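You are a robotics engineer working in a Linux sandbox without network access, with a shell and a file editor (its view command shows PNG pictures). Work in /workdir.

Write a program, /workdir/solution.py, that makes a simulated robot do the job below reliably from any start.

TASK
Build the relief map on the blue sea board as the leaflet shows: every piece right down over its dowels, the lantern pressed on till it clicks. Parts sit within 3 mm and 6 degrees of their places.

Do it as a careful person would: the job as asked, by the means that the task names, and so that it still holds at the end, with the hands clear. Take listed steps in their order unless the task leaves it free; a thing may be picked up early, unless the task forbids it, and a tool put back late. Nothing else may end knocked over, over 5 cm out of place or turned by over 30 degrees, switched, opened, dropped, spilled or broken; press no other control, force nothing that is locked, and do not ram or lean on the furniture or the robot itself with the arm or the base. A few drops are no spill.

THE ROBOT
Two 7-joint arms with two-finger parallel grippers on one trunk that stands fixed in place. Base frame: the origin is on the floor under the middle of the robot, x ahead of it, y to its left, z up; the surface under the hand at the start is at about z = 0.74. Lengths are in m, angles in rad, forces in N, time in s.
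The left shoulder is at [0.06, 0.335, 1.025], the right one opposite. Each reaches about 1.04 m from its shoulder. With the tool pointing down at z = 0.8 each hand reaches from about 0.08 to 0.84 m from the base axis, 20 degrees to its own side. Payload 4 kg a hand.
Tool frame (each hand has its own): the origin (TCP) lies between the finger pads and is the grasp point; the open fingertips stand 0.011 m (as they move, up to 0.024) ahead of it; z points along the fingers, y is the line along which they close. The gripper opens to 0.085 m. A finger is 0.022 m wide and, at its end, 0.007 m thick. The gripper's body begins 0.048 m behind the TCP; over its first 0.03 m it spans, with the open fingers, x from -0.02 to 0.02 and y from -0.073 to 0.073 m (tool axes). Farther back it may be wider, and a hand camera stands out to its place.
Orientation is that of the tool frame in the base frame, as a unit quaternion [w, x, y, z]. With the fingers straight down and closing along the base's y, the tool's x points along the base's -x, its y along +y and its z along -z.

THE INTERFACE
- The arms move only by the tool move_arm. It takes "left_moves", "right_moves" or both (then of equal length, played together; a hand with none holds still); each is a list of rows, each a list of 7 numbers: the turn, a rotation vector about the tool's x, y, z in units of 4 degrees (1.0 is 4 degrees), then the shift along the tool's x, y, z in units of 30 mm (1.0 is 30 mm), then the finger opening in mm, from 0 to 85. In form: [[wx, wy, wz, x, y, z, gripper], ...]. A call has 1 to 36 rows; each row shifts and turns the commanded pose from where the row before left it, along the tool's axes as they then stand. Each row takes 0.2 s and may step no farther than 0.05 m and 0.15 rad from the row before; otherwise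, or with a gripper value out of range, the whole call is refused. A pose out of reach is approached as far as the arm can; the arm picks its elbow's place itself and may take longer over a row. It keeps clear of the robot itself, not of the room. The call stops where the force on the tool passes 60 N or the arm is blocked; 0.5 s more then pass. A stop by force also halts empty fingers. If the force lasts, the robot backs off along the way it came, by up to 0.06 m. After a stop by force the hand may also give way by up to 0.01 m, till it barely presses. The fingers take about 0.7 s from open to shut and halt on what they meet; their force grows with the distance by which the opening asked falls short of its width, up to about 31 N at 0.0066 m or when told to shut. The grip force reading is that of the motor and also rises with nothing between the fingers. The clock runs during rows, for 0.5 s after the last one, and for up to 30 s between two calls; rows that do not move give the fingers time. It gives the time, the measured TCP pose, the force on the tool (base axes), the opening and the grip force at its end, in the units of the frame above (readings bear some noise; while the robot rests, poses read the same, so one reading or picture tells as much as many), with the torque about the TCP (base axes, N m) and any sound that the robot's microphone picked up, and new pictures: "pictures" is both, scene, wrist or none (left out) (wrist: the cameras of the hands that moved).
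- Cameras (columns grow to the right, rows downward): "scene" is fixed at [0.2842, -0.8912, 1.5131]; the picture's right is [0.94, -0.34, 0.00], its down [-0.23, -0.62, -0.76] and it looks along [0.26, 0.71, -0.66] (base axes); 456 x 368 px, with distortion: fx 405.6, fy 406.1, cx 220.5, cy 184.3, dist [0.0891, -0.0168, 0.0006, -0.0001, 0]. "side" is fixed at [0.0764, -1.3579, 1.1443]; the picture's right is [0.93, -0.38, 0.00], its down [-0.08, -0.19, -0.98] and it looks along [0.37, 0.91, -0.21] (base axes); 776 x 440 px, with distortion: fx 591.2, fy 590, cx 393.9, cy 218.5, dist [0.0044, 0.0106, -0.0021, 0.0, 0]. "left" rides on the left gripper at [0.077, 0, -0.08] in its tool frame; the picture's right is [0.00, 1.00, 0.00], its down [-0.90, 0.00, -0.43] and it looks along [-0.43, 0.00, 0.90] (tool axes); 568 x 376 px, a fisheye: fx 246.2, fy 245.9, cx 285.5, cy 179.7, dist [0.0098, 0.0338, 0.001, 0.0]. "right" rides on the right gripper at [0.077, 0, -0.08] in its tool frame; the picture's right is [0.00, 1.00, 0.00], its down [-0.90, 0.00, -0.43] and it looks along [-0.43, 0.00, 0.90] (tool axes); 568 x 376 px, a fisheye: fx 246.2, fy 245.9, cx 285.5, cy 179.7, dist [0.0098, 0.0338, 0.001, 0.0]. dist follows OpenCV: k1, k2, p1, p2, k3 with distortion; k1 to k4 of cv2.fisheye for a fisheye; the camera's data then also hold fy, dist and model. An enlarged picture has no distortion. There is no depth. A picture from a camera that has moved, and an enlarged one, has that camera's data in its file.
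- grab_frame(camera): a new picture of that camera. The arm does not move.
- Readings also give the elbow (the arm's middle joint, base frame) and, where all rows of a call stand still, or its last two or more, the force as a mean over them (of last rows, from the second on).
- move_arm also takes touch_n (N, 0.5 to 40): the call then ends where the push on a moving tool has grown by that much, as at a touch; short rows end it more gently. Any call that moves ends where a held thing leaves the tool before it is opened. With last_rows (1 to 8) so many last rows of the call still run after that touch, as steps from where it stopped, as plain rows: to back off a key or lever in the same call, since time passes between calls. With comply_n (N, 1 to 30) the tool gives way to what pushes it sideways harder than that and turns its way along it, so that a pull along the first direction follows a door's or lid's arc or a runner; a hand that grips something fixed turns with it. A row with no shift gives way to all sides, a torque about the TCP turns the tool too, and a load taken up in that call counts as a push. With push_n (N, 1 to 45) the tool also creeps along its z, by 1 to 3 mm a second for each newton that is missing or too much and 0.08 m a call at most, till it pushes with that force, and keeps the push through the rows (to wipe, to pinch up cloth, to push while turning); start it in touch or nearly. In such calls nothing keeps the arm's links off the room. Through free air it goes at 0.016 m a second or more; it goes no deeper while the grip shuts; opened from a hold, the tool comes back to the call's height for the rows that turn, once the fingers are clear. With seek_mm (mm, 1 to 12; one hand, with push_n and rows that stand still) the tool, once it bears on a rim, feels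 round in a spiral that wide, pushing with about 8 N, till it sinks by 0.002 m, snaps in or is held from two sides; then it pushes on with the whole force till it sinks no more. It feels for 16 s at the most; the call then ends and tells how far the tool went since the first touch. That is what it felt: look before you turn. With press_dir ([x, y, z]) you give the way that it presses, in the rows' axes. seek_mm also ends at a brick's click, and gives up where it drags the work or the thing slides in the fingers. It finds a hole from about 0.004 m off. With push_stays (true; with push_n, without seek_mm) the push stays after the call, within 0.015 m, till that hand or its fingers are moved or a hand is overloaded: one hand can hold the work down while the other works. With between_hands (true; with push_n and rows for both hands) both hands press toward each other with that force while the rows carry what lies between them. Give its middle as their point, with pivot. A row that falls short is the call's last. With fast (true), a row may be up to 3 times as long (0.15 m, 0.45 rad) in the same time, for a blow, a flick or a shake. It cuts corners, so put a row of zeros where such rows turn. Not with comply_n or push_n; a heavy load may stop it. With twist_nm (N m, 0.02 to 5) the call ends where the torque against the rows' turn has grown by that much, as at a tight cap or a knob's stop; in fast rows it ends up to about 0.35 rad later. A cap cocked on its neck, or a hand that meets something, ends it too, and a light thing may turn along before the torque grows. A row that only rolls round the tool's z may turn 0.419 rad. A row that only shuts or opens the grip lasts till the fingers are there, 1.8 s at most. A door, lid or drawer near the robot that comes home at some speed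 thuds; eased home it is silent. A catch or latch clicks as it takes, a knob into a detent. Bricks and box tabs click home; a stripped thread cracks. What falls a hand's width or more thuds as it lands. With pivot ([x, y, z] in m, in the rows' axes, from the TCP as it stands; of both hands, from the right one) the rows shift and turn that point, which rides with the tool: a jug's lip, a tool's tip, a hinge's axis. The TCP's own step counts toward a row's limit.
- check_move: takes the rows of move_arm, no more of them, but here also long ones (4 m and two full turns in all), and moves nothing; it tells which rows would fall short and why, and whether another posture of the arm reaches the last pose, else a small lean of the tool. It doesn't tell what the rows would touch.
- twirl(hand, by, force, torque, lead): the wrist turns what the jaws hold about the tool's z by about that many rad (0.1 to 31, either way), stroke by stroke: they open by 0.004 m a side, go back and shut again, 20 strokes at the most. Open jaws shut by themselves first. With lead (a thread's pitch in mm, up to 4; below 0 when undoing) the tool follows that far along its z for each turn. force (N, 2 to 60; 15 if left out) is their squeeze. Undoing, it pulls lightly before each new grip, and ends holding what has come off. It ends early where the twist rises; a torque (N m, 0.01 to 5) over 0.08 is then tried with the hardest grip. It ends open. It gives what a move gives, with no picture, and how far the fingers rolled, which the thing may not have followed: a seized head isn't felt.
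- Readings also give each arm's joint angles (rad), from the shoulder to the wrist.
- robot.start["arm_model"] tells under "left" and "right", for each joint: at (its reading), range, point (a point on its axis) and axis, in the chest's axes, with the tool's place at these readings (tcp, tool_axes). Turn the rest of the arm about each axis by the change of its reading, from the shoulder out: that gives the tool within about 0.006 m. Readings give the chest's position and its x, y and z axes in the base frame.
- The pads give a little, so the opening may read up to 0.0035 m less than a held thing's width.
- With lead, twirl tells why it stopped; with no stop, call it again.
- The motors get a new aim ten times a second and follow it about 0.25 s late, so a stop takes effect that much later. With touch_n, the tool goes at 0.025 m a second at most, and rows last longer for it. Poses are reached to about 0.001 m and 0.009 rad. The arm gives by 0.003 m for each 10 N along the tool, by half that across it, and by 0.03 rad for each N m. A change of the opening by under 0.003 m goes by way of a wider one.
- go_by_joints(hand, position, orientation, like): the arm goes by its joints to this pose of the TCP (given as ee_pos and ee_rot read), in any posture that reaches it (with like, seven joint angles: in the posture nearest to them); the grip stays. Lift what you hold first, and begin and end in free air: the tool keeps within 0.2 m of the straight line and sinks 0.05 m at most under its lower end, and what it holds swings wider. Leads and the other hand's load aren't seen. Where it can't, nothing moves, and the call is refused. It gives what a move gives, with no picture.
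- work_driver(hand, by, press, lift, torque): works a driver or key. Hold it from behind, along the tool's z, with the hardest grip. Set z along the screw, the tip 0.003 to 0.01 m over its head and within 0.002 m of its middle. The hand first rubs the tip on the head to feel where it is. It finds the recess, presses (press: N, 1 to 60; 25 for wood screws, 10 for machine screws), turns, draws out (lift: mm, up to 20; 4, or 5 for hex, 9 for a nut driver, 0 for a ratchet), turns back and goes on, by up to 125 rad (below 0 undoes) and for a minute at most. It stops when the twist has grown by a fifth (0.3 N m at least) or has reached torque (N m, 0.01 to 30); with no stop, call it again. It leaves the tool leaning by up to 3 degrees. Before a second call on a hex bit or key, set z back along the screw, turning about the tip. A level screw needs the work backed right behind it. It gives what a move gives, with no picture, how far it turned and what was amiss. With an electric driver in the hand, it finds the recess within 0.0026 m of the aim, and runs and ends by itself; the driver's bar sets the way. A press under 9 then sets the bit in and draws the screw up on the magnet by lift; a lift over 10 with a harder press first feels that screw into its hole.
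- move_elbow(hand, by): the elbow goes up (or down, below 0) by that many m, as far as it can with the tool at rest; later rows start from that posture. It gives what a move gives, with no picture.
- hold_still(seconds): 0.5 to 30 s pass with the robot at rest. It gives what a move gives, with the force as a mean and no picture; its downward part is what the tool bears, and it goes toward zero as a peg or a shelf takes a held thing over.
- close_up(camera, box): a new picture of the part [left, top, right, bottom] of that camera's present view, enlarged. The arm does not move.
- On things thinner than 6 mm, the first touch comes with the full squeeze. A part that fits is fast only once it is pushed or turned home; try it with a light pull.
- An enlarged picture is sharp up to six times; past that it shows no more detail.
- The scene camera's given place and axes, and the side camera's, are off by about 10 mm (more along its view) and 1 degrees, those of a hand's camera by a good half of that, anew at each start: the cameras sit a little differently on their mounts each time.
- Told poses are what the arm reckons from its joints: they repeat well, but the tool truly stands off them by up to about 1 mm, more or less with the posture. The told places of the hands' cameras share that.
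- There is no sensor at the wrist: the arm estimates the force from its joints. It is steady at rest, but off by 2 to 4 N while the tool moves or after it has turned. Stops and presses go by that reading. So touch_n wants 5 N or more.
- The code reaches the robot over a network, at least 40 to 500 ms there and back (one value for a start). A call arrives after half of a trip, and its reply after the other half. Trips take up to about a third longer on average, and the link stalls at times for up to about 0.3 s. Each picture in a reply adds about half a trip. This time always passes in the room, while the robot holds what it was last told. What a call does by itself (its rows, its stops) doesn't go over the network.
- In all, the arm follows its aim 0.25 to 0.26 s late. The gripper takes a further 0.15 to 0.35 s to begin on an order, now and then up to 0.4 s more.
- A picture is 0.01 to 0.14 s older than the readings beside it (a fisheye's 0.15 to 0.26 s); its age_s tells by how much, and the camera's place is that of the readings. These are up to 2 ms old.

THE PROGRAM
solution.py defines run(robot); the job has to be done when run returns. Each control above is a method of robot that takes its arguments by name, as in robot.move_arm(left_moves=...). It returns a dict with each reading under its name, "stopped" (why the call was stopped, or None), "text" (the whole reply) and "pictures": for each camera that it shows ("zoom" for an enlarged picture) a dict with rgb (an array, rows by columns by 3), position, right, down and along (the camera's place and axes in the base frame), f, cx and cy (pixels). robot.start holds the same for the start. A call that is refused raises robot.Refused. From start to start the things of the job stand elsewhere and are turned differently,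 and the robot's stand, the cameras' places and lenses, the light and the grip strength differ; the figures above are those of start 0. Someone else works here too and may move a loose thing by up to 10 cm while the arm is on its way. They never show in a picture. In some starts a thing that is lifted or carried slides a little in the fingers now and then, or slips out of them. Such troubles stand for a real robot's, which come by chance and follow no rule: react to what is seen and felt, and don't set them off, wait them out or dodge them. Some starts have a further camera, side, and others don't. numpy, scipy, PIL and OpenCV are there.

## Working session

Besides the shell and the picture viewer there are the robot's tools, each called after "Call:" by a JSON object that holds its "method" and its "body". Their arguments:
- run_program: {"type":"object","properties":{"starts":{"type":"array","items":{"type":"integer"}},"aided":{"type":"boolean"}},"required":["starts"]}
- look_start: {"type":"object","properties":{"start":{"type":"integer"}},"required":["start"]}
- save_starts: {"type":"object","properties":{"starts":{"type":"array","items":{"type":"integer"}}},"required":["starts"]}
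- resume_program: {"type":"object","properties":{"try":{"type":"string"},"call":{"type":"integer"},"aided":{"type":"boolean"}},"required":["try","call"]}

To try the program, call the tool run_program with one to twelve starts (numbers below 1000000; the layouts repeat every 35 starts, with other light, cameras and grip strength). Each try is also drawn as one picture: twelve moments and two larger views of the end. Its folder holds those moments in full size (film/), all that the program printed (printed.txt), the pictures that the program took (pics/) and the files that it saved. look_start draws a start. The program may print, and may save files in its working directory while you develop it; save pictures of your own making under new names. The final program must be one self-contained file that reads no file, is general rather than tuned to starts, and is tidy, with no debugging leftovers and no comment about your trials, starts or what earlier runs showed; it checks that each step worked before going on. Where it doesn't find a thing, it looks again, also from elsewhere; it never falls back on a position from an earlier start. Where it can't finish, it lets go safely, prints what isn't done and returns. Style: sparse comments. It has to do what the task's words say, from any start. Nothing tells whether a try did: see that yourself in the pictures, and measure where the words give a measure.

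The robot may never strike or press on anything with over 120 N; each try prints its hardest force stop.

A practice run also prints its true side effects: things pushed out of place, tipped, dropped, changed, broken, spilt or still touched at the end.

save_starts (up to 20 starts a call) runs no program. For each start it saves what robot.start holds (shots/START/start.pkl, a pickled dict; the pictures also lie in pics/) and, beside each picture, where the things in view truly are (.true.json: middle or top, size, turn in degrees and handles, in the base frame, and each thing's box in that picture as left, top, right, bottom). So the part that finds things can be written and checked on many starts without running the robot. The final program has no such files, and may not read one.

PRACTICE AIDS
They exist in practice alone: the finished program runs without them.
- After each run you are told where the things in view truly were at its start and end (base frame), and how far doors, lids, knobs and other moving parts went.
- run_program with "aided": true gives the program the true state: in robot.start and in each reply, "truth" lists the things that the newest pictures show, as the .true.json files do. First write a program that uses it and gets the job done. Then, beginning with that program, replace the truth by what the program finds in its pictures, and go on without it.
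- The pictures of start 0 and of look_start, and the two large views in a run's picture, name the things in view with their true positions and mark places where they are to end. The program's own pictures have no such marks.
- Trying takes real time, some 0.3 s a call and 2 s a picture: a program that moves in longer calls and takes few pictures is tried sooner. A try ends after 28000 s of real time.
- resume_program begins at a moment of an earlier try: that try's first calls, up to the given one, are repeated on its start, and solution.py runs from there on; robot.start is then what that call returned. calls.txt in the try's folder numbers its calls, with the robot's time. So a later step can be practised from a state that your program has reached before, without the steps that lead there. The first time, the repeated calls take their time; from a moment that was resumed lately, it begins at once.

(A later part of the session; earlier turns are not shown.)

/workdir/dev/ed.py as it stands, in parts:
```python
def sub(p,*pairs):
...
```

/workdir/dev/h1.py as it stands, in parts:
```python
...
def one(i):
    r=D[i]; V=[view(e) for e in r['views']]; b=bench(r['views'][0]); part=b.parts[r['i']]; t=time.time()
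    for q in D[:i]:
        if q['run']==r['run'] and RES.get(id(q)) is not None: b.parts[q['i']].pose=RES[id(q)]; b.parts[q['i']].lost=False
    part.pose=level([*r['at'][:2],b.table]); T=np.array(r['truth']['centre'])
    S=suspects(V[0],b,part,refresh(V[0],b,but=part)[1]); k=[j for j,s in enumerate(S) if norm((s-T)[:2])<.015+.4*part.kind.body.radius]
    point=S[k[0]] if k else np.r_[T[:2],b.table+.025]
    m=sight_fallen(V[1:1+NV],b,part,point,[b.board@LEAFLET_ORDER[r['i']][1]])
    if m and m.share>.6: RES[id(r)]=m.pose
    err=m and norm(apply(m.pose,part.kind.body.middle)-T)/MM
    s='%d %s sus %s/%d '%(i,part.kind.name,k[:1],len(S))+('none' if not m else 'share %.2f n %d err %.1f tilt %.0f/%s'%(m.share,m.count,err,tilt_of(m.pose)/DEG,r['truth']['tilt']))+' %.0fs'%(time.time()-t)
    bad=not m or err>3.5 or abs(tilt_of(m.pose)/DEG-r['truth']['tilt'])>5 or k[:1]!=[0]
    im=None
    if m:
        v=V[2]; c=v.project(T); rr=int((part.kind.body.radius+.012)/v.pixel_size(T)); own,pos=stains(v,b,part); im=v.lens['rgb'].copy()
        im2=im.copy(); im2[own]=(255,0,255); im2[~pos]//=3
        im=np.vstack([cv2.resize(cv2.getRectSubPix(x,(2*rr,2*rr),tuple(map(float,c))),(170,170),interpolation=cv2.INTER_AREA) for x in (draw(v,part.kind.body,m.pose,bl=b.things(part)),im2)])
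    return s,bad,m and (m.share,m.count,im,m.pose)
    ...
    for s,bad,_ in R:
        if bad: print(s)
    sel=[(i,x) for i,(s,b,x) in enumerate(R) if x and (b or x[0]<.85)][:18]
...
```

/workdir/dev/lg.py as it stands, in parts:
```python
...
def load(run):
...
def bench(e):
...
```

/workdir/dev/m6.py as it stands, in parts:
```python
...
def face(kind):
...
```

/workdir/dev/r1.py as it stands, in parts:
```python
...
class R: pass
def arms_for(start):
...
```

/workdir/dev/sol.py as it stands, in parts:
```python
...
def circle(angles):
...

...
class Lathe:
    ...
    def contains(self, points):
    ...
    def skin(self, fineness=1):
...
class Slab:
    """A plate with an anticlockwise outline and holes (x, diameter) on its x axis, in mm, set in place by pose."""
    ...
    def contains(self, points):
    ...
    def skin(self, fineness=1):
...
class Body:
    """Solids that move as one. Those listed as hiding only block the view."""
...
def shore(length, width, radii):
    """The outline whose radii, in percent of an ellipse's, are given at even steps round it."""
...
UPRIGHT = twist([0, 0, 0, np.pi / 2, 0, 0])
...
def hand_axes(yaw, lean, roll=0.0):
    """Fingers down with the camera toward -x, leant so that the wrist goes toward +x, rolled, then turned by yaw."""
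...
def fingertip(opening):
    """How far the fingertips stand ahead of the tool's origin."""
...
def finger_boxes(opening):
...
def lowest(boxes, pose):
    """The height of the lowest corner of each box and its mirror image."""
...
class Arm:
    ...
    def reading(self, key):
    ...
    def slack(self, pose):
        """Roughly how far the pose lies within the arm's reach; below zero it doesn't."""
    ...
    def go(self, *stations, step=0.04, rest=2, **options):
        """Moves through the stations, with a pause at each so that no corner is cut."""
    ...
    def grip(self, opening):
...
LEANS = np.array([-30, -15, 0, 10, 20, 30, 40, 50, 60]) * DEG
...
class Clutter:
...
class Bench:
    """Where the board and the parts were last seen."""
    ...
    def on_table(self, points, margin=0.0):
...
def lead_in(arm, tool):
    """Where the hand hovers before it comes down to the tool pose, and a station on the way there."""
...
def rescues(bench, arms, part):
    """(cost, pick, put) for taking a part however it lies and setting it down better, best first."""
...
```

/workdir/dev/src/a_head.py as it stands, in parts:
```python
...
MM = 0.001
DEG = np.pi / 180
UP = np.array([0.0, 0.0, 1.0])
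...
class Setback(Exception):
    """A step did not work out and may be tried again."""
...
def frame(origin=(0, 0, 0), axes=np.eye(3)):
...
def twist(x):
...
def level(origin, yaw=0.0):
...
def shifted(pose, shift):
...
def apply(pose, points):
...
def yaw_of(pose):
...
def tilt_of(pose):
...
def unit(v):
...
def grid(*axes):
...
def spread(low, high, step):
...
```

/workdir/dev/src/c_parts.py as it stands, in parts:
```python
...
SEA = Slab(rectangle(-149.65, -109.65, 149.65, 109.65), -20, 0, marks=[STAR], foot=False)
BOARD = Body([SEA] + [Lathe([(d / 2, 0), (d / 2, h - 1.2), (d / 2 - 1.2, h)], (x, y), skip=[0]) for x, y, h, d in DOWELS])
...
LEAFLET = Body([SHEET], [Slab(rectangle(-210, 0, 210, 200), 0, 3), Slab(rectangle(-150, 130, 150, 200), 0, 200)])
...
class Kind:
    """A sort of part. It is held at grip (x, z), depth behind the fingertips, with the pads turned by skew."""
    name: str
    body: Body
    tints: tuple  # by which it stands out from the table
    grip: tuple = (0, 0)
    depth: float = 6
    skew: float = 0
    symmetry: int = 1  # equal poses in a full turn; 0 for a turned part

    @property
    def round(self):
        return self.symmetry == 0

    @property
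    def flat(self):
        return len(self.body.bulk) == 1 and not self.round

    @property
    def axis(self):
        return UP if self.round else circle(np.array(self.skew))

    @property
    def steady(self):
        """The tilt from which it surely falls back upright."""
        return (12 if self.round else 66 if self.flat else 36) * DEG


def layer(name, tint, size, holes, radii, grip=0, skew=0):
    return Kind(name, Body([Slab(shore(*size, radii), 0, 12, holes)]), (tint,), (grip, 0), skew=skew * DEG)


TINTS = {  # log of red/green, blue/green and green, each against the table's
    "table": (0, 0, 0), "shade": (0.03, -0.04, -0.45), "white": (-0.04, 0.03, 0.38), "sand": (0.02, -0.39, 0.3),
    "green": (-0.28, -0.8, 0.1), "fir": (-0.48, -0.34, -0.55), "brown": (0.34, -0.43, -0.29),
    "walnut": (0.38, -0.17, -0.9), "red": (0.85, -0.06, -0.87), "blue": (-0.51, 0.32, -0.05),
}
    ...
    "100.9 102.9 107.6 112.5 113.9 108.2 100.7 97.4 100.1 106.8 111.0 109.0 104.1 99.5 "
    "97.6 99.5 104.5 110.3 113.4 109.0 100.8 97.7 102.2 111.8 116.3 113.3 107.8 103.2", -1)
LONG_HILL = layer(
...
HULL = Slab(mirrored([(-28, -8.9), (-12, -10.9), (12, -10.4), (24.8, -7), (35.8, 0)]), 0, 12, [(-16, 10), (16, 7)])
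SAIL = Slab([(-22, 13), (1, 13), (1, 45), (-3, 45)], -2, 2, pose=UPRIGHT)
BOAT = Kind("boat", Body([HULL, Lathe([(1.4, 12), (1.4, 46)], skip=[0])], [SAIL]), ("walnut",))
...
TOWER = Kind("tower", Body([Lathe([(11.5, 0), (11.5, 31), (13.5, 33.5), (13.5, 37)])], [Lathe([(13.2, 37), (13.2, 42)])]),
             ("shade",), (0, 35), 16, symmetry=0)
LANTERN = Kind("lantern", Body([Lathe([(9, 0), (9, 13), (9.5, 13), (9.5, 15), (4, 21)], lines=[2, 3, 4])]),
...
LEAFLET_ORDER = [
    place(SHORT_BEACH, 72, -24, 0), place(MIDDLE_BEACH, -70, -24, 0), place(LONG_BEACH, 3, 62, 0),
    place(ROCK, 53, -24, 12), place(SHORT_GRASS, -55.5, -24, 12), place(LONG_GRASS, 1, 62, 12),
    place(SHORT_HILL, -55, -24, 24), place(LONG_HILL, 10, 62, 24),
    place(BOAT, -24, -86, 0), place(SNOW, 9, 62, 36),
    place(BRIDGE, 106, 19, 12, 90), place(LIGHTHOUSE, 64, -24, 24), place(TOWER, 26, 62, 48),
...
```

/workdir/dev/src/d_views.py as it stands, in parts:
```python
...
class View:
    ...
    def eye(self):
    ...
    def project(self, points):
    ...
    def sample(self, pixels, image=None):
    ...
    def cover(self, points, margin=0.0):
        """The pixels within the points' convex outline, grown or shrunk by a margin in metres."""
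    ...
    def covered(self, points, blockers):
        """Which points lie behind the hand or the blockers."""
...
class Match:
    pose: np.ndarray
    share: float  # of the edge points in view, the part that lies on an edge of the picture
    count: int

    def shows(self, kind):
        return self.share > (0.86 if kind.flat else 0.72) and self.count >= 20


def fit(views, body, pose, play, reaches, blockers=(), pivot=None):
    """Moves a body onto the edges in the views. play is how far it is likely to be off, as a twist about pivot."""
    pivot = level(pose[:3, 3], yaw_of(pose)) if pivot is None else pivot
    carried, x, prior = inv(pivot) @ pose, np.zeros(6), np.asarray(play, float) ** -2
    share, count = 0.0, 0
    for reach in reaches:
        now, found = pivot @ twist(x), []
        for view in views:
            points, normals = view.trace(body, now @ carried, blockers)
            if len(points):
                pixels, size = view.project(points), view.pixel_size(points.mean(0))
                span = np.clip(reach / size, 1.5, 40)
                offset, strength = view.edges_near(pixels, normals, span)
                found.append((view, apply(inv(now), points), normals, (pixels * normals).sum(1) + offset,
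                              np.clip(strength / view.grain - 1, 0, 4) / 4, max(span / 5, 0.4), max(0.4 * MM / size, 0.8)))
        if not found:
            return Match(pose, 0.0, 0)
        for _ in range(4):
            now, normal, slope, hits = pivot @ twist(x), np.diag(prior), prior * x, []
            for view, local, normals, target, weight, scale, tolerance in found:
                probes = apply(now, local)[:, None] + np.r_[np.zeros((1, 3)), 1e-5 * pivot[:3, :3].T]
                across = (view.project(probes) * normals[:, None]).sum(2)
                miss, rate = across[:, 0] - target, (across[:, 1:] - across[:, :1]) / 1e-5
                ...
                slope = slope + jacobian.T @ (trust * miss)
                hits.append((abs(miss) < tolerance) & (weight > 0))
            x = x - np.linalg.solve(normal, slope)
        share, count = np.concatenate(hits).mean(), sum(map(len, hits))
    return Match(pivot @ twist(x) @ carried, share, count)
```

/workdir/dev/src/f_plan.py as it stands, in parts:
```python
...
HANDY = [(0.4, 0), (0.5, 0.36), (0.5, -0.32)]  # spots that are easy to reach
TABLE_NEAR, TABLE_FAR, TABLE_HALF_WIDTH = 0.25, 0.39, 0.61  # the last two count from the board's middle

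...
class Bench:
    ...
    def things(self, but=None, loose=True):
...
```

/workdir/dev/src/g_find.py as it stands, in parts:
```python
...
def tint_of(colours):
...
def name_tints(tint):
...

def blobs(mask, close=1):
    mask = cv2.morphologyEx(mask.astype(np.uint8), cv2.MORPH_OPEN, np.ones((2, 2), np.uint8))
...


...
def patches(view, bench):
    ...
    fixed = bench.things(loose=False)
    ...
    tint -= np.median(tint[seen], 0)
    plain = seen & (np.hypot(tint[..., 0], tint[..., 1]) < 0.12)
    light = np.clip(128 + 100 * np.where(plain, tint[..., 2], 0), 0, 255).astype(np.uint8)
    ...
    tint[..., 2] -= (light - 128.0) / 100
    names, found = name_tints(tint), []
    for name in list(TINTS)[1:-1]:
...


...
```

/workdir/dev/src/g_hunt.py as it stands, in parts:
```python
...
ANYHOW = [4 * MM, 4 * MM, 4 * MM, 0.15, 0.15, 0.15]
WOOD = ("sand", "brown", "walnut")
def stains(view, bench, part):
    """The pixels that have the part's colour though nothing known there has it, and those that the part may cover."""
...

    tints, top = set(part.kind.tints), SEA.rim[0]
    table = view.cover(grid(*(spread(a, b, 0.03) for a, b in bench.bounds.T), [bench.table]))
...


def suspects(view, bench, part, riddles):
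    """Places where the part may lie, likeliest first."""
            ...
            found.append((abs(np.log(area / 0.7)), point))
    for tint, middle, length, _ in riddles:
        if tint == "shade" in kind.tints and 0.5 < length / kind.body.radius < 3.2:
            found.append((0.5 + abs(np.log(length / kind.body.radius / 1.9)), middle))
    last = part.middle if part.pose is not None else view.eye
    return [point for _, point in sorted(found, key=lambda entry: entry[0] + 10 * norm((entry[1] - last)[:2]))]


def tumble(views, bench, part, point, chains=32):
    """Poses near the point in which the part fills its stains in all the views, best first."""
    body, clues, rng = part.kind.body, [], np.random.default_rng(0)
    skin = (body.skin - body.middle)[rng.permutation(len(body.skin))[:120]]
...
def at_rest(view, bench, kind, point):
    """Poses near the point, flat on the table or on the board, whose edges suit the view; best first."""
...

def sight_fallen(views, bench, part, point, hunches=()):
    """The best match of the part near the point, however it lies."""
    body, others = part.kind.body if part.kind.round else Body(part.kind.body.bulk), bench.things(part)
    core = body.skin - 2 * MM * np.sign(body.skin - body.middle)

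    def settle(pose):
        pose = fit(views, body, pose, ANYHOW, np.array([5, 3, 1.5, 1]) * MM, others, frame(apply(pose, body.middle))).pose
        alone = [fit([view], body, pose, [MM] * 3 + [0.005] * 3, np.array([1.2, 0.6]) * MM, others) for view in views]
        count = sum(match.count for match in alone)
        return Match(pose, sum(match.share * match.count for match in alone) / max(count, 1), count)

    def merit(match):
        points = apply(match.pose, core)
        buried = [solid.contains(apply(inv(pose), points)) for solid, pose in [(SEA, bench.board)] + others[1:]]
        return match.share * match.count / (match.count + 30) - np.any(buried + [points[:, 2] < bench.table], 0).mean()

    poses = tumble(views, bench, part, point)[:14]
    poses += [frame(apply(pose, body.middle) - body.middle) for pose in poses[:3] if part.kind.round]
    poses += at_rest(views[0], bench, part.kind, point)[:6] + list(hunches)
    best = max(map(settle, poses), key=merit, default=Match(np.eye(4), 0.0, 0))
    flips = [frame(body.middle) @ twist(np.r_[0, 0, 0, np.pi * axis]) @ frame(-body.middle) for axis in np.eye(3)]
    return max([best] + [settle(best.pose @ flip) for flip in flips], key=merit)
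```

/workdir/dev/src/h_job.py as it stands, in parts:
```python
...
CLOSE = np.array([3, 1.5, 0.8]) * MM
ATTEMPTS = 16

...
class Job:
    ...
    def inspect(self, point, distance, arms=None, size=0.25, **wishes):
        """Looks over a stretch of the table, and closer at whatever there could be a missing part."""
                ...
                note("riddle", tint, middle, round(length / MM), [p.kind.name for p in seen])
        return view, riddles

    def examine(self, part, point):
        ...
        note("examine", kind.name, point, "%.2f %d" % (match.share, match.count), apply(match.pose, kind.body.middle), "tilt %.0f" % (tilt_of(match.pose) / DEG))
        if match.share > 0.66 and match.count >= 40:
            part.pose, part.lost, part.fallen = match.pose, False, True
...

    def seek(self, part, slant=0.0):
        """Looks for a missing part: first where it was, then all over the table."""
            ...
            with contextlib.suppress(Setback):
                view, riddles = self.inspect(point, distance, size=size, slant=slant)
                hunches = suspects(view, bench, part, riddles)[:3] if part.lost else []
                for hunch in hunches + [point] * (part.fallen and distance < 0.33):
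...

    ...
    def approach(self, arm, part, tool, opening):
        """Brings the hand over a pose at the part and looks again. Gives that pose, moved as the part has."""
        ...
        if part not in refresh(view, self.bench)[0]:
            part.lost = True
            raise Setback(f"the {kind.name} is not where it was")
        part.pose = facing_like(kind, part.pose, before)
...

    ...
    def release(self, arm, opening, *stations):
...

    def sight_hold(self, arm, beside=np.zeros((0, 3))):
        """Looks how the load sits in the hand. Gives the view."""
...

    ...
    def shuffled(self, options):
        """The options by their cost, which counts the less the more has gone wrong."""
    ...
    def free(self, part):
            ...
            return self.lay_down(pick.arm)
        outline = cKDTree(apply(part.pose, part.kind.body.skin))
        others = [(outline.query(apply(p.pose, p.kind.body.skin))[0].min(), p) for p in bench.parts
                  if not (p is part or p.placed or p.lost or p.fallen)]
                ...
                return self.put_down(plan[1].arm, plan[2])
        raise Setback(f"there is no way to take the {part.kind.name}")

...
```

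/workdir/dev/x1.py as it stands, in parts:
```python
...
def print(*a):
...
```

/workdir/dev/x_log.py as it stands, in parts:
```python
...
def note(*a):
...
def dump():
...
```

View /workdir/v/a.png

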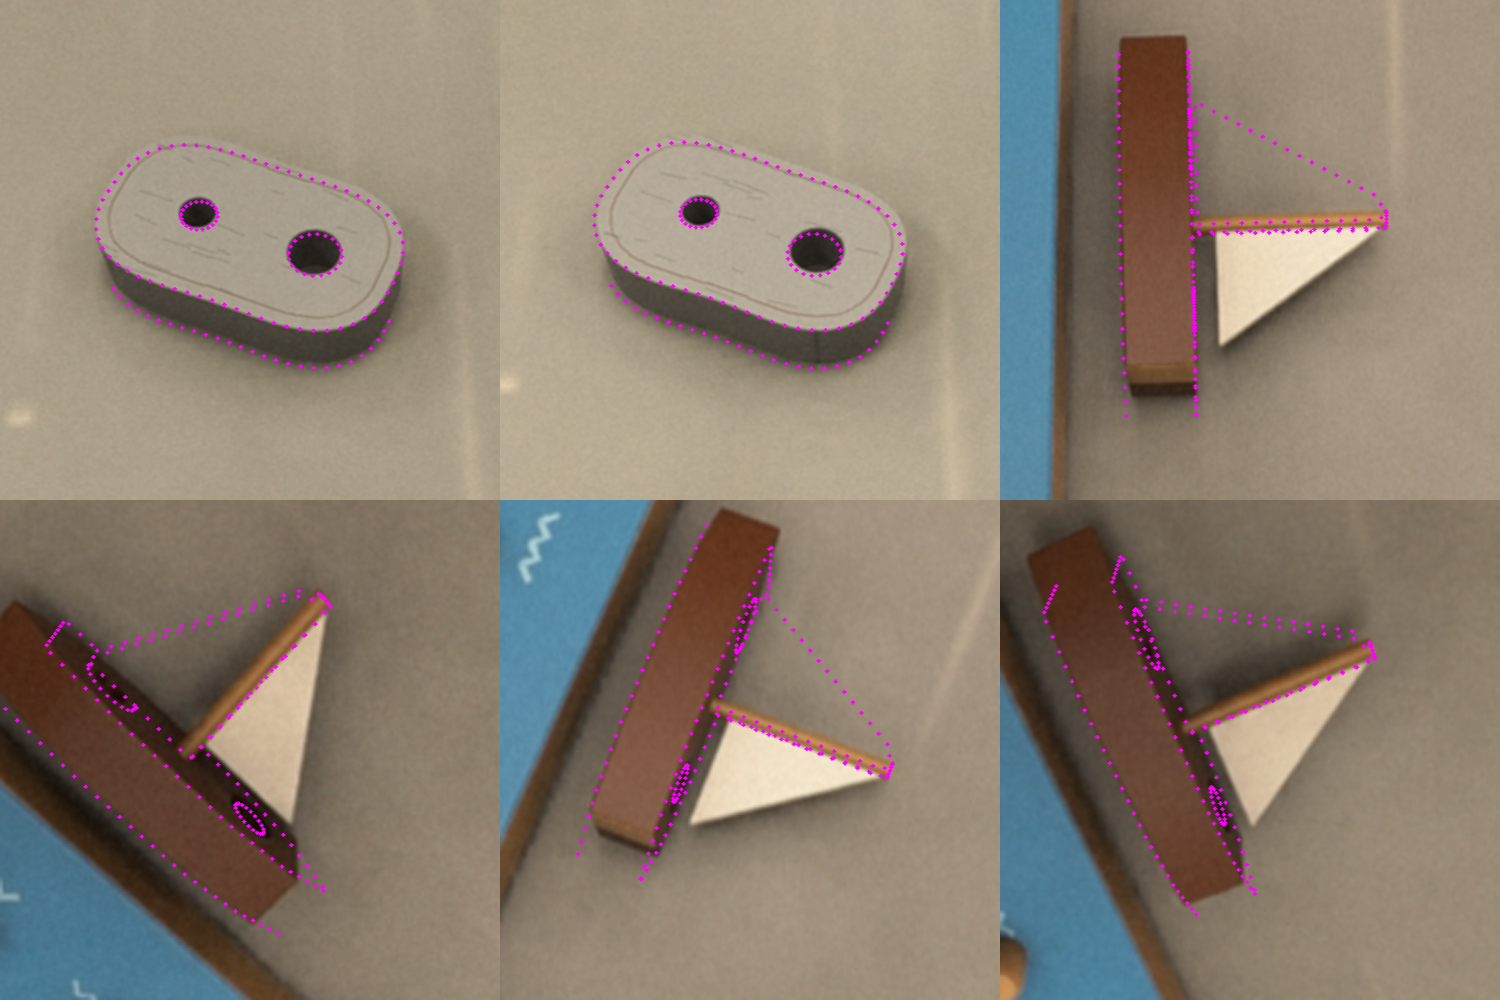

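```bash
cd /workdir/dev; export OMP_NUM_THREADS=1 OPENBLAS_NUM_THREADS=1; cat > /tmp/e1.py <<'E'
from ed import sub
sub('src/c_parts.py',
('''    symmetry: int = 1  # equal poses in a full turn; 0 for a turned part
''','''    symmetry: int = 1  # equal poses in a full turn; 0 for a turned part
    warmth: float = 0  # of a grey part: the log of its red/blue against the table's
'''),
('''def layer(name, tint, size, holes, radii, grip=0, skew=0):
    return Kind(name, Body([Slab(shore(*size, radii), 0, 12, holes)]), (tint,), (grip, 0), skew=skew * DEG)''',
'''def layer(name, tint, size, holes, radii, grip=0, skew=0, warmth=0):
    return Kind(name, Body([Slab(shore(*size, radii), 0, 12, holes)]), (tint,), (grip, 0), skew=skew * DEG, warmth=warmth)'''),
('''116.3 113.3 107.8 103.2", -1)''','''116.3 113.3 107.8 103.2", -1, warmth=-0.045)'''),
('''("shade",), (0, 35), 16, symmetry=0)''','''("shade",), (0, 35), 16, symmetry=0, warmth=0.075)'''),
('''SAIL = Slab([(-22, 13), (1, 13), (1, 45), (-3, 45)], -2, 2, pose=UPRIGHT)''','''SAIL = Slab([(-22.5, 16), (-1, 16), (-1, 46)], -0.8, 0.8, pose=UPRIGHT, foot=False)'''))
sub('src/d_views.py',
('''    count: int

''','''    count: int
    miss: float = np.inf  # how far they lie off on average

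'''),
('''    share, count = 0.0, 0
    for reach in reaches:''','''    for reach in reaches:'''),
('''max(span / 5, 0.4), max(0.4 * MM / size, 0.8)))''','''max(span / 5, 0.4), size))'''),
('''            now, normal, slope, hits = pivot @ twist(x), np.diag(prior), prior * x, []
            for view, local, normals, target, weight, scale, tolerance in found:''','''            now, normal, slope, hits, misses = pivot @ twist(x), np.diag(prior), prior * x, [], []
            for view, local, normals, target, weight, scale, size in found:'''),
('''                hits.append((abs(miss) < tolerance) & (weight > 0))
''','''                hits += list((abs(miss) < max(0.4 * MM / size, 0.8)) & (weight > 0))
                misses += list(np.where(weight > 0, np.minimum(abs(miss) * size, 0.6 * MM), 0.3 * MM))
'''),
('''        share, count = np.concatenate(hits).mean(), sum(map(len, hits))
    return Match(pivot @ twist(x) @ carried, share, count)''','''    return Match(pivot @ twist(x) @ carried, np.mean(hits), len(hits), np.mean(misses))'''))
sub('src/f_plan.py',('TABLE_NEAR, TABLE_FAR, TABLE_HALF_WIDTH = 0.25,','TABLE_NEAR, TABLE_FAR, TABLE_HALF_WIDTH = 0.27,'))
sub('src/g_find.py',
('''def blobs(mask''','''def against_surroundings(values, plain, size):
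    """The values less the median of the plain ones within a square of this size round each."""
    step = max(size // 17, 1)
    coarse = np.clip(128 + 250 * np.where(plain, values, 0), 0, 255).astype(np.uint8)[::step, ::step]
    return values - (cv2.resize(cv2.medianBlur(np.ascontiguousarray(coarse), 17), values.shape[::-1]) - 128.0) / 250


def blobs(mask'''),
(('''    plain = seen & (np.hypot''','''    names, found = name_tints'''),'''    tint[..., 2] = against_surroundings(tint[..., 2], seen & (np.hypot(tint[..., 0], tint[..., 1]) < 0.12), 68)
'''))
sub('src/g_hunt.py',
(('''    tints, top = set''','''def suspects'''),'''    kind, tints, scale = part.kind, set(part.kind.tints), view.lens["f"] / (view.eye[2] - bench.table)
    table = view.cover(grid(*(spread(a, b, 0.03) for a, b in bench.bounds.T), [bench.table]))
    sea, board = cover(bench.board, SEA.rim[0], -1.5), cover(bench.board, SEA.skin(), 1.5)
    hand = np.any([cover(view.tool, grid(*box.T), 1) for box in view.boxes], 0)
    taken = ~table & ~board | hand | np.any([cover(pose, LEAFLET.skin, 5) for pose in bench.leaflets], 0)
    tint = tint_of(cv2.GaussianBlur(view.image, (0, 0), 1))
    tint -= np.median((tint - sea[..., None] * TINTS["blue"])[(sea | ~board) & ~taken], 0)
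    names = name_tints(tint)
    own, plain = np.isin(names, kind.tints), ~board & np.isin(names, ["table", "shade"])
    bare = (names == "blue") | plain & ("white" not in tints)
    if kind.warmth:
        warmth = cv2.GaussianBlur(tint[..., 0] - tint[..., 1], (0, 0), 0.8 * MM * scale)
        likeness = against_surroundings(warmth, plain & ~taken, int(0.12 * scale)) / kind.warmth
        own = np.isin(names, ["table", "shade", "white"]) & (sea | ~board & (abs(likeness - 1.5) < 1))
        bare &= (names == "blue") | (abs(likeness) < 0.25)
    if tints & set(WOOD):
        taken |= board & ~sea | cover(bench.board, SEA.prints[0][0], 1)
        taken |= np.any([cover(bench.board, dowel.skin(), 1.5) for dowel in BOARD.solids[1:]], 0)
    for other in bench.parts:
        if other is not part and not other.lost:
            there = cover(other.pose, other.kind.body.skin, 2)
            if set(other.kind.tints) & (tints | {"white"} if kind.warmth else tints):
                taken |= there
            elif other.kind.flat:
                bare |= there & np.isin(names, other.kind.tints)
    grit = np.ones((1 + int((4 if kind.warmth else 2) * MM * scale),) * 2)
    return cv2.morphologyEx((own & ~taken).astype(np.uint8), cv2.MORPH_OPEN, grit), ~bare | hand


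'''),
('def suspects(view, bench, part, riddles):','def suspects(view, bench, part):'),
(('''    for tint, middle, length, _ in riddles:''','''    last = part.middle'''),''),
('def tumble(views, bench, part, point, chains=32):','def tumble(views, masks, bench, body, point, chains=32):'),
('''    body, clues, rng = part.kind.body, [], np.random.default_rng(0)''','''    clues, rng = [], np.random.default_rng(0)'''),
('''    for view in views:
        own, possible = stains(view, bench, part)
''','''    for view, (own, possible) in zip(views, masks):
'''),
(('def sight_fallen',None),'''def sight_fallen(views, bench, part, point, hunches=()):
    """The best match of the part near the point, however it lies."""
    kind, others, masks = part.kind, bench.things(part), [stains(view, bench, part) for view in views]
    body = kind.body if kind.round else Body(kind.body.bulk)
    core = body.skin - 2 * MM * np.sign(body.skin - body.middle)

    def alone(view, pose, play):
        return fit([view], body, pose, play, np.array([1.5, 0.8, 0.5]) * MM, others, frame(apply(pose, body.middle)))

    def settle(pose):
        pose = fit(views, body, pose, ANYHOW, np.array([5, 3, 1.5, 1]) * MM, others, frame(apply(pose, body.middle))).pose
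        matches = [alone(view, pose, [MM] * 3 + [0.005] * 3) for view in views]
        count = sum(match.count for match in matches)
        return Match(pose, sum(match.share * match.count for match in matches) / max(count, 1), count)

    def flipped(pose, axis):
        return pose @ frame(body.middle * UP) @ twist(np.r_[0, 0, 0, np.pi * axis]) @ frame(-body.middle * UP)

    def uncovered(match):
        """How much of the part would lie where the table or the sea shows."""
        points = apply(match.pose, core)
        shown = [(view, view.project(points[~view.covered(points, others)]), mask) for view, (_, mask) in zip(views, masks)]
        return max([1 - view.sample(pixels[None], mask.astype(np.float32)).mean() for view, pixels, mask in shown if len(pixels)], default=1)

    def merit(match):
        points = apply(match.pose, core)
        buried = [solid.contains(apply(inv(pose), points)) for solid, pose in [(SEA, bench.board)] + others[1:]]
        return match.share * match.count / (match.count + 30) - np.any(buried + [points[:, 2] < bench.table - MM], 0).mean()

    poses = tumble(views, masks, bench, kind.body, point)[:14]
    poses += [frame(apply(pose, body.middle) - body.middle) for pose in poses[:3] if kind.round]
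    poses += at_rest(views[0], bench, kind, point)[:6] + list(hunches)
    best = max(map(settle, poses), key=merit, default=Match(np.eye(4), 0.0, 0))
    for _ in range(2):
        best = max([best, settle(best.pose)] + [settle(flipped(best.pose, axis)) for axis in np.eye(3)], key=merit)
    if kind.flat:  # its two faces differ by little
        faces = [best, settle(flipped(best.pose, np.eye(3)[0]))]
        best = min(faces, key=lambda face: sum(alone(view, face.pose, [2 * MM] * 3 + [0.05] * 3).miss for view in views))
    best.miss = uncovered(best)
    return best
'''))
E
PYTHONPATH=. python /tmp/e1.py; python build.py
cat > mkdrops.py <<'E'
from lg import *
D=pickle.load(open('drops.pkl','rb')); print(D[0].keys(), D[0]['truth'], len(D)); D=D[:55]
def add(run,ns,i,at,c,tilt):
    L=load(run); D.append(dict(run=run+str(ns[0]),views=[min(L['views'],key=lambda e:abs(e['n']-n)) for n in ns],i=i,at=np.array(at),truth=dict(centre=c,tilt=tilt)))
add('015_start3',(95,97,99),3,(.39,0),(.3878,-.0035,.746),0)
add('015_start3',(113,115,118),3,(.38,0),(.373,.046,.746),0)
add('015_start3',(149,151,154),3,(.39,-.02),(.389,-.0206,.746),0)
add('015_start3',(166,168,170),3,(.39,-.02),(.392,-.027,.746),180)
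add('015_start3',(132,134,136),3,(.39,-.01),(.43,.02,.757),90)
add('015_start5',(80,94,96),3,(.62,-.31),(.67,-.30,.753),23)
add('015_start5',(669,671,673),8,(.58,.15),(.525,.14,.752),90)
add('015_start5',(695,697,699),8,(.58,.15),(.525,.14,.752),90)
add('015_start1',(247,250,252),8,(.53,.19),(.56,.2,.78),69)
add('015_start2',(161,163,165),6,(.69,.02),(.682,.025,.766),0)
add('015_start3',(226,228,230),4,(.64,.07),(.678,.064,.774),21)
pickle.dump(D,open('drops.pkl','wb'))
E
python mkdrops.py
sed -i 's/S=suspects(V\[0\],b,part,refresh(V\[0\],b,but=part)\[1\])/part.lost=part.fallen=True; S=suspects(V[0],b,part)/; s/share %.2f n %d err %.1f tilt %.0f\/%s'"'"'%(m.share,/unc %.2f share %.2f n %d err %.1f tilt %.0f\/%s'"'"'%(m.miss,m.share,/; s/if bad: print(s)/if bad or " rock" in s or " tower" in s or " boat" in s or _[0]<.8 or float(s.split("unc ")[1][:4])>.15: print(s)/; s/im2\[own\]=/im2[own>0]=/' h1.py; time python h1.py 2
```

```text
2002 lines
dict_keys(['run', 'i', 'at', 'truth', 'views']) {'name': 'model tree', 'centre': [0.641, 0.212, 0.773], 'size': [0.025, 0.025, 0.044], 'yaw': -73.0, 'tilt': 90, 'foot_top_z': [0.755, 0.79]} 56
6 tree sus []/1 unc 1.00 share 0.00 n 0 err 428.9 tilt 0/0 1s
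12 bridge sus [0]/1 unc 0.00 share 0.73 n 579 err 0.7 tilt 1/0 5s
13 tower sus [0]/3 unc 0.01 share 0.95 n 86 err 2.6 tilt 3/0 2s
16 bridge sus [0]/1 unc 0.00 share 0.67 n 562 err 0.9 tilt 1/0 5s
22 tower sus []/1 unc 0.29 share 0.91 n 87 err 1.9 tilt 4/0 1s
25 lighthouse sus [0]/2 unc 0.25 share 0.96 n 214 err 1.3 tilt 1/0 3s
28 bridge sus [0]/2 unc 0.00 share 0.76 n 575 err 0.8 tilt 1/0 4s
30 bridge sus [0]/1 unc 0.00 share 0.76 n 582 err 1.3 tilt 1/0 4s
32 rock sus [0]/1 unc 0.06 share 1.00 n 231 err 1.5 tilt 1/0 3s
33 tower sus [0]/1 unc 0.00 share 0.91 n 89 err 2.5 tilt 4/0 2s
35 rock sus [0]/1 unc 0.01 share 1.00 n 205 err 0.9 tilt 0/0 3s
47 bridge sus [0]/1 unc 0.09 share 0.77 n 549 err 1.2 tilt 90/90 4s
54 rock sus [0]/2 unc 0.01 share 0.98 n 247 err 0.8 tilt 24/24 3s
55 rock sus [0]/1 unc 0.04 share 0.96 n 240 err 0.1 tilt 1/0 3s
56 rock sus [0]/1 unc 0.03 share 1.00 n 234 err 0.7 tilt 2/0 3s
57 rock sus [0]/1 unc 0.14 share 0.81 n 237 err 0.6 tilt 4/0 2s
58 rock sus [0]/1 unc 0.15 share 0.81 n 237 err 0.8 tilt 176/180 3s
59 rock sus [0]/1 unc 0.33 share 0.85 n 264 err 6.9 tilt 90/90 3s
60 rock sus [0]/1 unc 0.18 share 0.92 n 263 err 5.7 tilt 24/23 2s
61 boat sus [0]/1 unc 0.43 share 0.82 n 395 err 9.8 tilt 90/90 4s
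62 boat sus [0]/1 unc 0.41 share 0.90 n 395 err 10.2 tilt 90/90 4s
63 boat sus [0]/1 unc 0.47 share 0.88 n 390 err 5.7 tilt 69/69 4s
64 short hill sus [0]/1 unc 0.03 share 1.00 n 203 err 1.8 tilt 179/0 2s
good 58 of 66  shares [0.67, 0.73, 0.76, 0.76, 0.77, 0.81, 0.81, 0.82, 0.82, 0.83, 0.83, 0.84, 0.87, 0.89, 0.9, 0.9, 0.9, 0.91, 0.91, 0.93, 0.93, 0.94, 0.94, 0.95, 0.95, 0.96, 0.96, 0.96, 0.96, 0.97, 0.97, 0.98, 0.98, 0.98, 0.98, 0.98, 0.98, 0.98, 0.98, 0.99, 0.99, 0.99, 0.99, 0.99, 0.99, 0.99, 0.99, 0.99, 1.0, 1.0, 1.0, 1.0, 1.0, 1.0, 1.0, 1.0, 1.0, 1.0]
real	1m50.067s
user	3m33.450s
sys	0m1.510s
```

View /workdir/v/a.png

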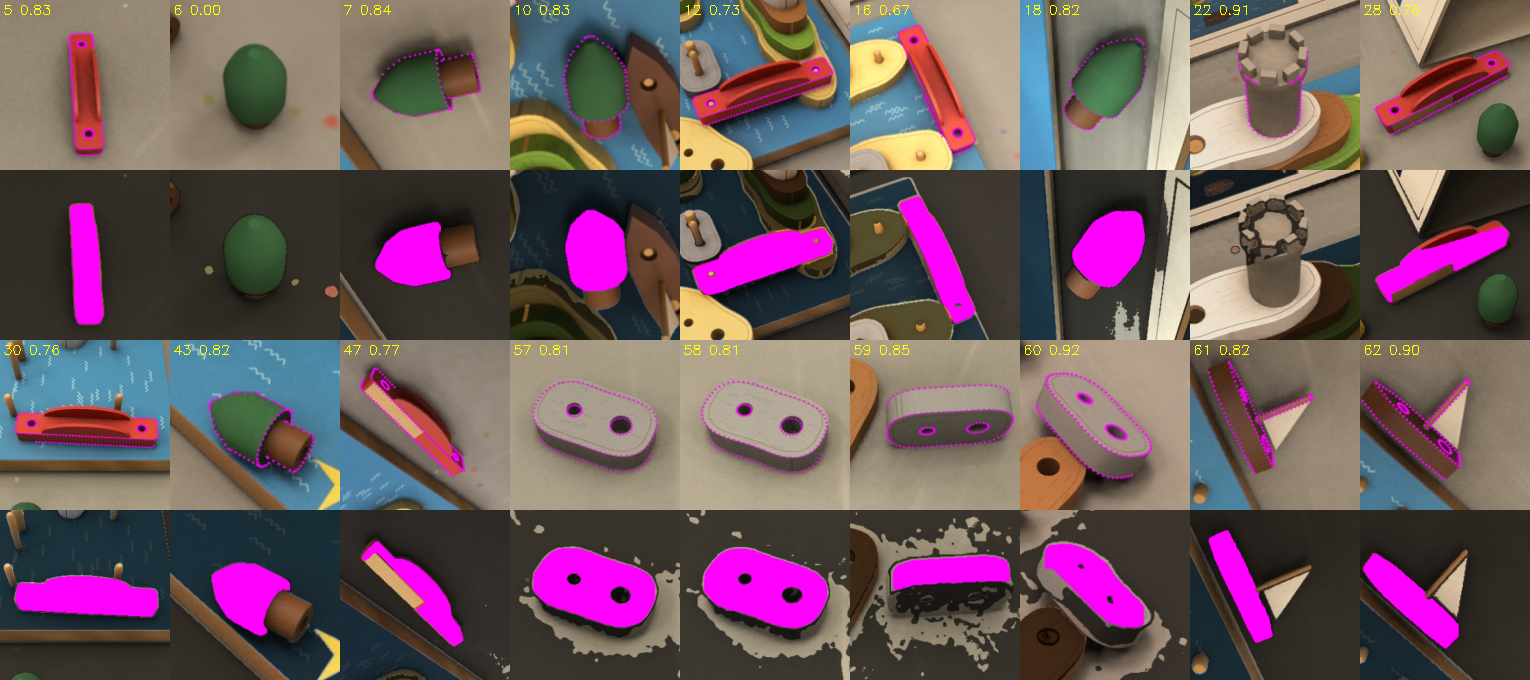

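```bash
cd /workdir/dev; export OMP_NUM_THREADS=1 OPENBLAS_NUM_THREADS=1; cat > /tmp/e1.py <<'E'
from ed import sub
sub('src/g_hunt.py',
(('    def uncovered(match)','    def merit(match)'),''),
('''    best.miss = uncovered(best)
''',''),
('others, masks = part.kind, bench.things(part), [stains(view, bench, part) for view in views]','others = part.kind, bench.things(part)'),
('def tumble(views, masks, bench, body, point, chains=32):','def tumble(views, bench, part, point, chains=32):'),
('''    clues, rng = [], np.random.default_rng(0)''','''    body, clues, rng = part.kind.body, [], np.random.default_rng(0)'''),
('''    for view, (own, possible) in zip(views, masks):
''','''    for view in views:
        own, possible = stains(view, bench, part)
'''),
('tumble(views, masks, bench, kind.body, point)','tumble(views, bench, part, point)'))
open('src/g_hunt.py','a').write('''

def grounded(bench, part, pose):
    """A sighted pose, put right by how things rest: nearly level is level, and what touches nothing else is on the table."""
    body, face = part.kind.body, np.sign(pose[2, 2])
    skin, middle = apply(pose, body.skin), frame(apply(pose, body.middle))
    free = cKDTree(bench.points(part)).query(skin)[0].min() > 7 * MM and skin[:, 2].min() < bench.table + 8 * MM
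    tilt = np.arccos(min(abs(pose[2, 2]), 1))
    if tilt < (9 if free else 6 if part.kind.round else 2.5) * DEG:
        pose = middle @ twist(np.r_[0, 0, 0, unit(np.cross(face * pose[:3, 2], UP)) * tilt]) @ inv(middle) @ pose
    height = apply(pose, body.skin)[:, 2].min() - bench.table
    return shifted(pose, -height * UP) if free or height < 3 * MM else pose
''')
open('src/f_right.py','a').write('''

def runs(bench, part):
    """(cost, path) for the level ways along which a part can slide to more room, guided by what it brushes."""
    body, things, points = part.kind.body, bench.things(part), bench.points(part)
    core = apply(part.pose, body.skin - 2 * MM * np.sign(body.skin - body.middle))
    points = points[points[:, 2] > core[:, 2].min() + 3 * MM]
    walls = cKDTree(points[:, :2])

    def jams(shift):
        return (body.contains(apply(inv(shifted(part.pose, shift + 3 * MM * UP)), points)).any()
                or any(other.contains(apply(inv(pose), core + shift + MM * UP)).any() for other, pose in things))

    for way in circle(yaw_of(bench.board) + np.arange(8) * np.pi / 4):
        asides = np.array([0, 3, -3, 6, -6, 9, -9])[:, None] * MM * np.cross(UP, way)
        path = np.array(list(itertools.takewhile(
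            lambda shift: bench.on_table(core + shift, 0.03).all() and not all(map(jams, shift + asides)),
            spread(0.01, 0.28, 0.01)[:, None] * way)))
        if len(path) > 2:
            room = walls.query((part.middle + path)[:, :2])[0] - min(body.size[:2]) / 2
            costs = (norm(path, axis=1) + 15 * np.maximum(14 * MM - room, 0))[2:]
            yield costs.min(), np.r_[[0 * UP], path[:3 + costs.argmin()]]


def shoves(bench, arms, part):
    """(cost, arm, tool pose, shift) for pushing a part out of a tight place with the shut fingers."""
    skin, clutter = apply(part.pose, part.kind.body.skin), bench.clutter(part)
    for price, path in runs(bench, part):
        way, options = unit(path[-1]), []
        for quarter, lean, aside, behind in grid(range(4), LEANS[2:7:2], np.arange(-4, 5) * 2.5 * MM, (15 * MM, 25 * MM)):
            tool = frame(part.middle + aside * np.cross(UP, way), hand_axes(np.arctan2(way[1], way[0]) + quarter * np.pi / 2, lean))
            shift = (((skin - part.middle) @ way).min() - behind) * way - fingertip(0) * tool[:3, 2]
            tool = shifted(tool, shift)
            tool = shifted(tool, (skin[:, 2].min() + 4 * MM - lowest(finger_boxes(0), tool).min()) * UP)
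            arm = max(arms, key=lambda arm: min(arm.slack(shifted(tool, shift)) for shift in (0.03 * UP, path[-1])))
            if min(arm.slack(shifted(tool, shift)) for shift in (0.03 * UP, path[-1])) > 0 and Clutter(skin, -1).room(tool, 0) > 2 * MM:
                room = min(clutter.room(shifted(tool, shift), 0) for shift in np.r_[path, [0.015 * UP, 0.03 * UP]])
                if room > MM:
                    options.append((0.1 * max(1 - room / (6 * MM), 0) + 0.02 * lean + 3 * abs(aside) + behind, arm, tool))
        if options:
            cost, arm, tool = min(options, key=lambda option: option[0])
            yield 10 * (price + cost), arm, tool, path[-1]
''')
sub('src/h_job.py',
('''        view, riddles = self.inspect(point, distance, size=size, slant=slant)
                hunches = suspects(view, bench, part, riddles)[:3]''','''        view = self.inspect(point, distance, size=size, slant=slant)
                hunches = suspects(view, bench, part)[:3]'''),
('        return view, riddles\n','        return view\n'),
(('        if match.share > 0.66 and match.count >= 40:','    def seek'),'''        if match.share > 0.62 and match.count >= 40:
            part.pose, part.lost = grounded(bench, part, match.pose), False
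            part.fallen = tilt_of(part.pose) > DEG or part.pose[2, 3] > bench.table + MM

'''),
('''    def sight_hold(self''','''    def shove(self, part, arm, tool, shift):
        self.approach(arm, part, tool, 0.04)
        arm.grip(0)
        part.lost = part.fallen = True
        if not arm.go(lead_in(arm, tool)[1], tool, step=5 * MM, touch_n=7):
            arm.go(shifted(tool, shift + 8 * MM * unit(shift)), step=5 * MM, touch_n=10)
            part.pose = shifted(part.pose, (arm.pose - tool)[:3, 3] * [1, 1, 0])
        note("shoved", shift, arm.pose[:3, 3] - tool[:3, 3], arm.reading("wrist_force"), arm.reply["stopped"])
        self.release(arm, 0, shifted(arm.pose, -6 * MM * unit(shift)))

    def sight_hold(self'''),
('''        outline = cKDTree(apply(part.pose, part.kind.body.skin))
''','''        for _, *shove in self.shuffled(shoves(bench, self.arms, part))[:1]:
            return self.shove(part, *shove)
        outline = cKDTree(apply(part.pose, part.kind.body.skin))
'''),
('''        raise Setback(f"there is no way to take''','''        part.lost = True
        raise Setback(f"there is no way to take'''),
('ATTEMPTS = 16','ATTEMPTS = 24'))
E
PYTHONPATH=. python /tmp/e1.py; python build.py; sed -i 's/unc %.2f share/share/; s/(m.miss,m.share,/(m.share,/; s/ or " rock" in s.*: print(s)/: print(s)/' h1.py; cat r1.py | head -20; cat p1.py; ls ../shots | tr '\n' ' '; python - <<'E'
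import json
d=json.load(open('/workdir/shots/1/pics/000_scene.true.json')) if __import__('os').path.exists('/workdir/shots/1/pics/000_scene.true.json') else None
print([ (t['name']) for t in (d if isinstance(d,list) else d.get('things',d))] if d else None)
E
```

```text
2060 lines
from lg import *
import os
class R: pass
def arms_for(start):
    r=R(); r.start=pickle.load(open('../shots/%d/start.pkl'%(start%35),'rb')); return [Arm(r,h) for h in HANDS]
if __name__=='__main__':
  for run in sys.argv[1:]:
    L=load(run); A={a.name:a for a in arms_for(int(run.split('start')[1]))}
    V=L['views']; out=[]
    for i,e in enumerate(V[:-1]):
        if V[i+1]['load'] and not e['load'] or i==len(V)-2:
            if i==len(V)-2: e=V[-1]
            b=bench(e); arm=A[e['arm']]; n=V[i+1]['load'] or 'rock'
            part=min([p for p in b.parts if p.kind.name==n and not p.lost and not p.placed],key=lambda p:norm(p.middle-e['tool'][:3,3]),default=None)
            if part is None: continue
            spot=[s for (k,s),p in zip(LEAFLET_ORDER,b.parts) if k.name==n][sum(p.placed for p in b.parts if p.kind.name==n)]
            goal=b.board@spot; h=pegs(part.kind,spot)[:,2].max()+5*MM
            P=plans(b,list(A.values()),part,goal,max(h,.03))
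            if not P: continue
            _,pick,put=P[0]; t=time.time(); held=inv(pick.grasp.tool)
from r1 import *
from multiprocessing import Pool
cv2.setNumThreads(1)
D=pickle.load(open('drops.pkl','rb')); P=pickle.load(open('poses.pkl','rb'))
def ang(tool): return 'lean %.0f roll %.0f'%(np.arctan2(tool[2,0],-tool[2,2])/DEG,np.arcsin(tool[2,1])/DEG)
def one(i):
    r=D[i]
    if P[i] is None: return ''
    b=bench(r['views'][0]); part=b.parts[r['i']]; part.pose=P[i]; part.lost=False; arms=arms_for(int(r['run'].split('start')[1]))
    for j,q in enumerate(D[:i]):
        if q['run']==r['run'] and P[j] is not None and q['i']!=r['i']: b.parts[q['i']].pose=P[j]; b.parts[q['i']].lost=False
    s='%d %s %.0f: '%(i,part.kind.name,tilt_of(part.pose)/DEG)
    if tilt_of(part.pose)<4*DEG: return ''
    for k in range(3):
        t=time.time(); R=rescues(b,arms,part)
        if not R: return s+'NONE'
        c,pick,put=R[0]; low=apply(put.pose,part.kind.body.skin)[:,2].min()-b.table
        s+='[%.1f %s pick %s w%.0f put %s tilt %.0f fall %.0f %.0fs] '%(c,pick.arm.name[0],ang(pick.tool),pick.grasp.width/MM,ang(put.tool),tilt_of(put.pose)/DEG,low/MM,time.time()-t)
        if tilt_of(put.pose)<part.kind.steady: break
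        part.pose=shifted(put.pose,-low*UP)
    return s.replace('lean ','').replace(' roll ','/')
if __name__=='__main__':
    for s in Pool(2).map(one,[int(a) for a in sys.argv[1:]] or range(len(D)),1):
        if s: print(s)
0 1 10 11 12 13 14 15 16 17 18 19 2 20 21 22 23 24 25 26 27 28 29 3 30 31 32 33 34 4 5 6 7 8 9 ['long beach layer', 'middle beach layer', 'short beach layer', 'long grass layer', 'short grass layer', 'rock layer', 'long hill layer', 'short hill layer', 'snow layer', 'model tree', 'model tree', 'model tree', 'model tree', 'castle tower', 'model lighthouse', 'model bridge']
```

```bash
cd /workdir/dev; export OMP_NUM_THREADS=1 OPENBLAS_NUM_THREADS=1; cat > p2.py <<'E'
from r1 import *
from multiprocessing import Pool
cv2.setNumThreads(1)
D=pickle.load(open('drops.pkl','rb'))
def case(c):
    if isinstance(c,int):
        r=D[c]; b=bench(r['views'][0]); part=b.parts[r['i']]; part.lost=part.fallen=True
        part.pose=grounded(b,part,sight_fallen([view(e) for e in r['views'][1:]],b,part,np.array(r['truth']['centre'])).pose); arms=arms_for(int(r['run'].split('start')[1][0]))
    else:
        i,x,y,rot,st=c; arms=arms_for(st); b=Bench(level((.667,.02 if st==2 else .17,.76),-np.pi/2)); b.leaflets=[b.board@level((0,.15,-.02))]
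        for j in range(i): b.parts[j].pose=b.board@LEAFLET_ORDER[j][1]; b.parts[j].placed=True; b.parts[j].lost=False
        part=b.parts[i]; body=part.kind.body; P=twist(np.r_[0,0,0,np.array(rot)*DEG])@frame(-body.middle); P=shifted(P,(x*MM,y*MM,-apply(P,body.skin)[:,2].min())); part.pose=b.board@P
    part.lost=False; s='%s %s: '%(c,part.kind.name)
    for k in range(3):
        t=time.time(); R=rescues(b,arms,part)
        if R: return s+'rescue %.1f'%R[0][0]
        t=time.time(); S=sorted(shoves(b,arms,part),key=lambda o:o[0])
        if not S: return s+'NONE '+str([(round(p,2),(path[-1]@b.board[:3,:3]*1000).round()) for p,path in runs(b,part)])
        c_,arm,tool,shift=S[0]; s+='shove %.1f %s %s at %s %.0fs, '%(c_,arm.name,(shift@b.board[:3,:3]*1000).round(),(apply(inv(b.board),tool[:3,3])*1000).round(),time.time()-t); part.pose=shifted(part.pose,shift)
    return s+'STUCK'
C=[64,65]+[(i,x,19,rot,st) for i,rot in ((6,(0,0,0)),(9,(20,0,0)),(8,(0,0,0)),(11,(0,90,0)),(12,(0,90,0)),(15,(0,90,0)),(17,(0,90,0)),(17,(0,0,0)),(10,(0,0,0))) for x,st in ((-55,2),(50,1))]
if __name__=='__main__':
    for s in Pool(2).imap(case,C,1): print(s)
E
time python p2.py
```

```text
64 short hill: rescue 16.9
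65 short grass: shove 1.6 left [-120.    0.    0.] at [12. 19. 29.] 3s, rescue 1.0
(6, -55, 19, (0, 0, 0), 2) short hill: rescue 1.5
(6, 50, 19, (0, 0, 0), 1) short hill: rescue 3.4
(9, -55, 19, (20, 0, 0), 2) snow: shove 1.4 left [-90.   0.   0.] at [-1. 19. 28.] 4s, rescue 2.1
(9, 50, 19, (20, 0, 0), 1) snow: shove 1.4 left [90.  0.  0.] at [-4. 19. 28.] 5s, rescue 1.2
(8, -55, 19, (0, 0, 0), 2) boat: rescue 2.2
(8, 50, 19, (0, 0, 0), 1) boat: rescue 2.2
(11, -55, 19, (0, 90, 0), 2) lighthouse: rescue 14.2
(11, 50, 19, (0, 90, 0), 1) lighthouse: NONE [(np.float64(0.17), array([-30.,   0.,   0.]))]
(12, -55, 19, (0, 90, 0), 2) tower: rescue 13.5
(12, 50, 19, (0, 90, 0), 1) tower: rescue 15.0
(15, -55, 19, (0, 90, 0), 2) tree: rescue 14.4
(15, 50, 19, (0, 90, 0), 1) tree: rescue 15.4
(17, -55, 19, (0, 90, 0), 2) lantern: rescue 14.4
(17, 50, 19, (0, 90, 0), 1) lantern: rescue 14.5
(17, -55, 19, (0, 0, 0), 2) lantern: rescue 1.6
(17, 50, 19, (0, 0, 0), 1) lantern: rescue 1.9
(10, -55, 19, (0, 0, 0), 2) bridge: shove 1.1 left [-70.   0.   0.] at [25. 17. 28.] 3s, rescue 2.8
(10, 50, 19, (0, 0, 0), 1) bridge: shove 1.1 left [70.  0.  0.] at [-30.  17.  28.] 4s, rescue 4.1/workdir/dev/sol.py:1028: RuntimeWarning: invalid value encountered in arcsin
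  tippings = np.r_[TIPPINGS, [hand_axes(0, np.arctan2(up[0], -up[2]), np.arcsin(up[1]))]]
/workdir/dev/sol.py:1028: RuntimeWarning: invalid value encountered in arcsin
  tippings = np.r_[TIPPINGS, [hand_axes(0, np.arctan2(up[0], -up[2]), np.arcsin(up[1]))]]

real	4m3.323s
user	7m50.793s
sys	0m0.278s
```

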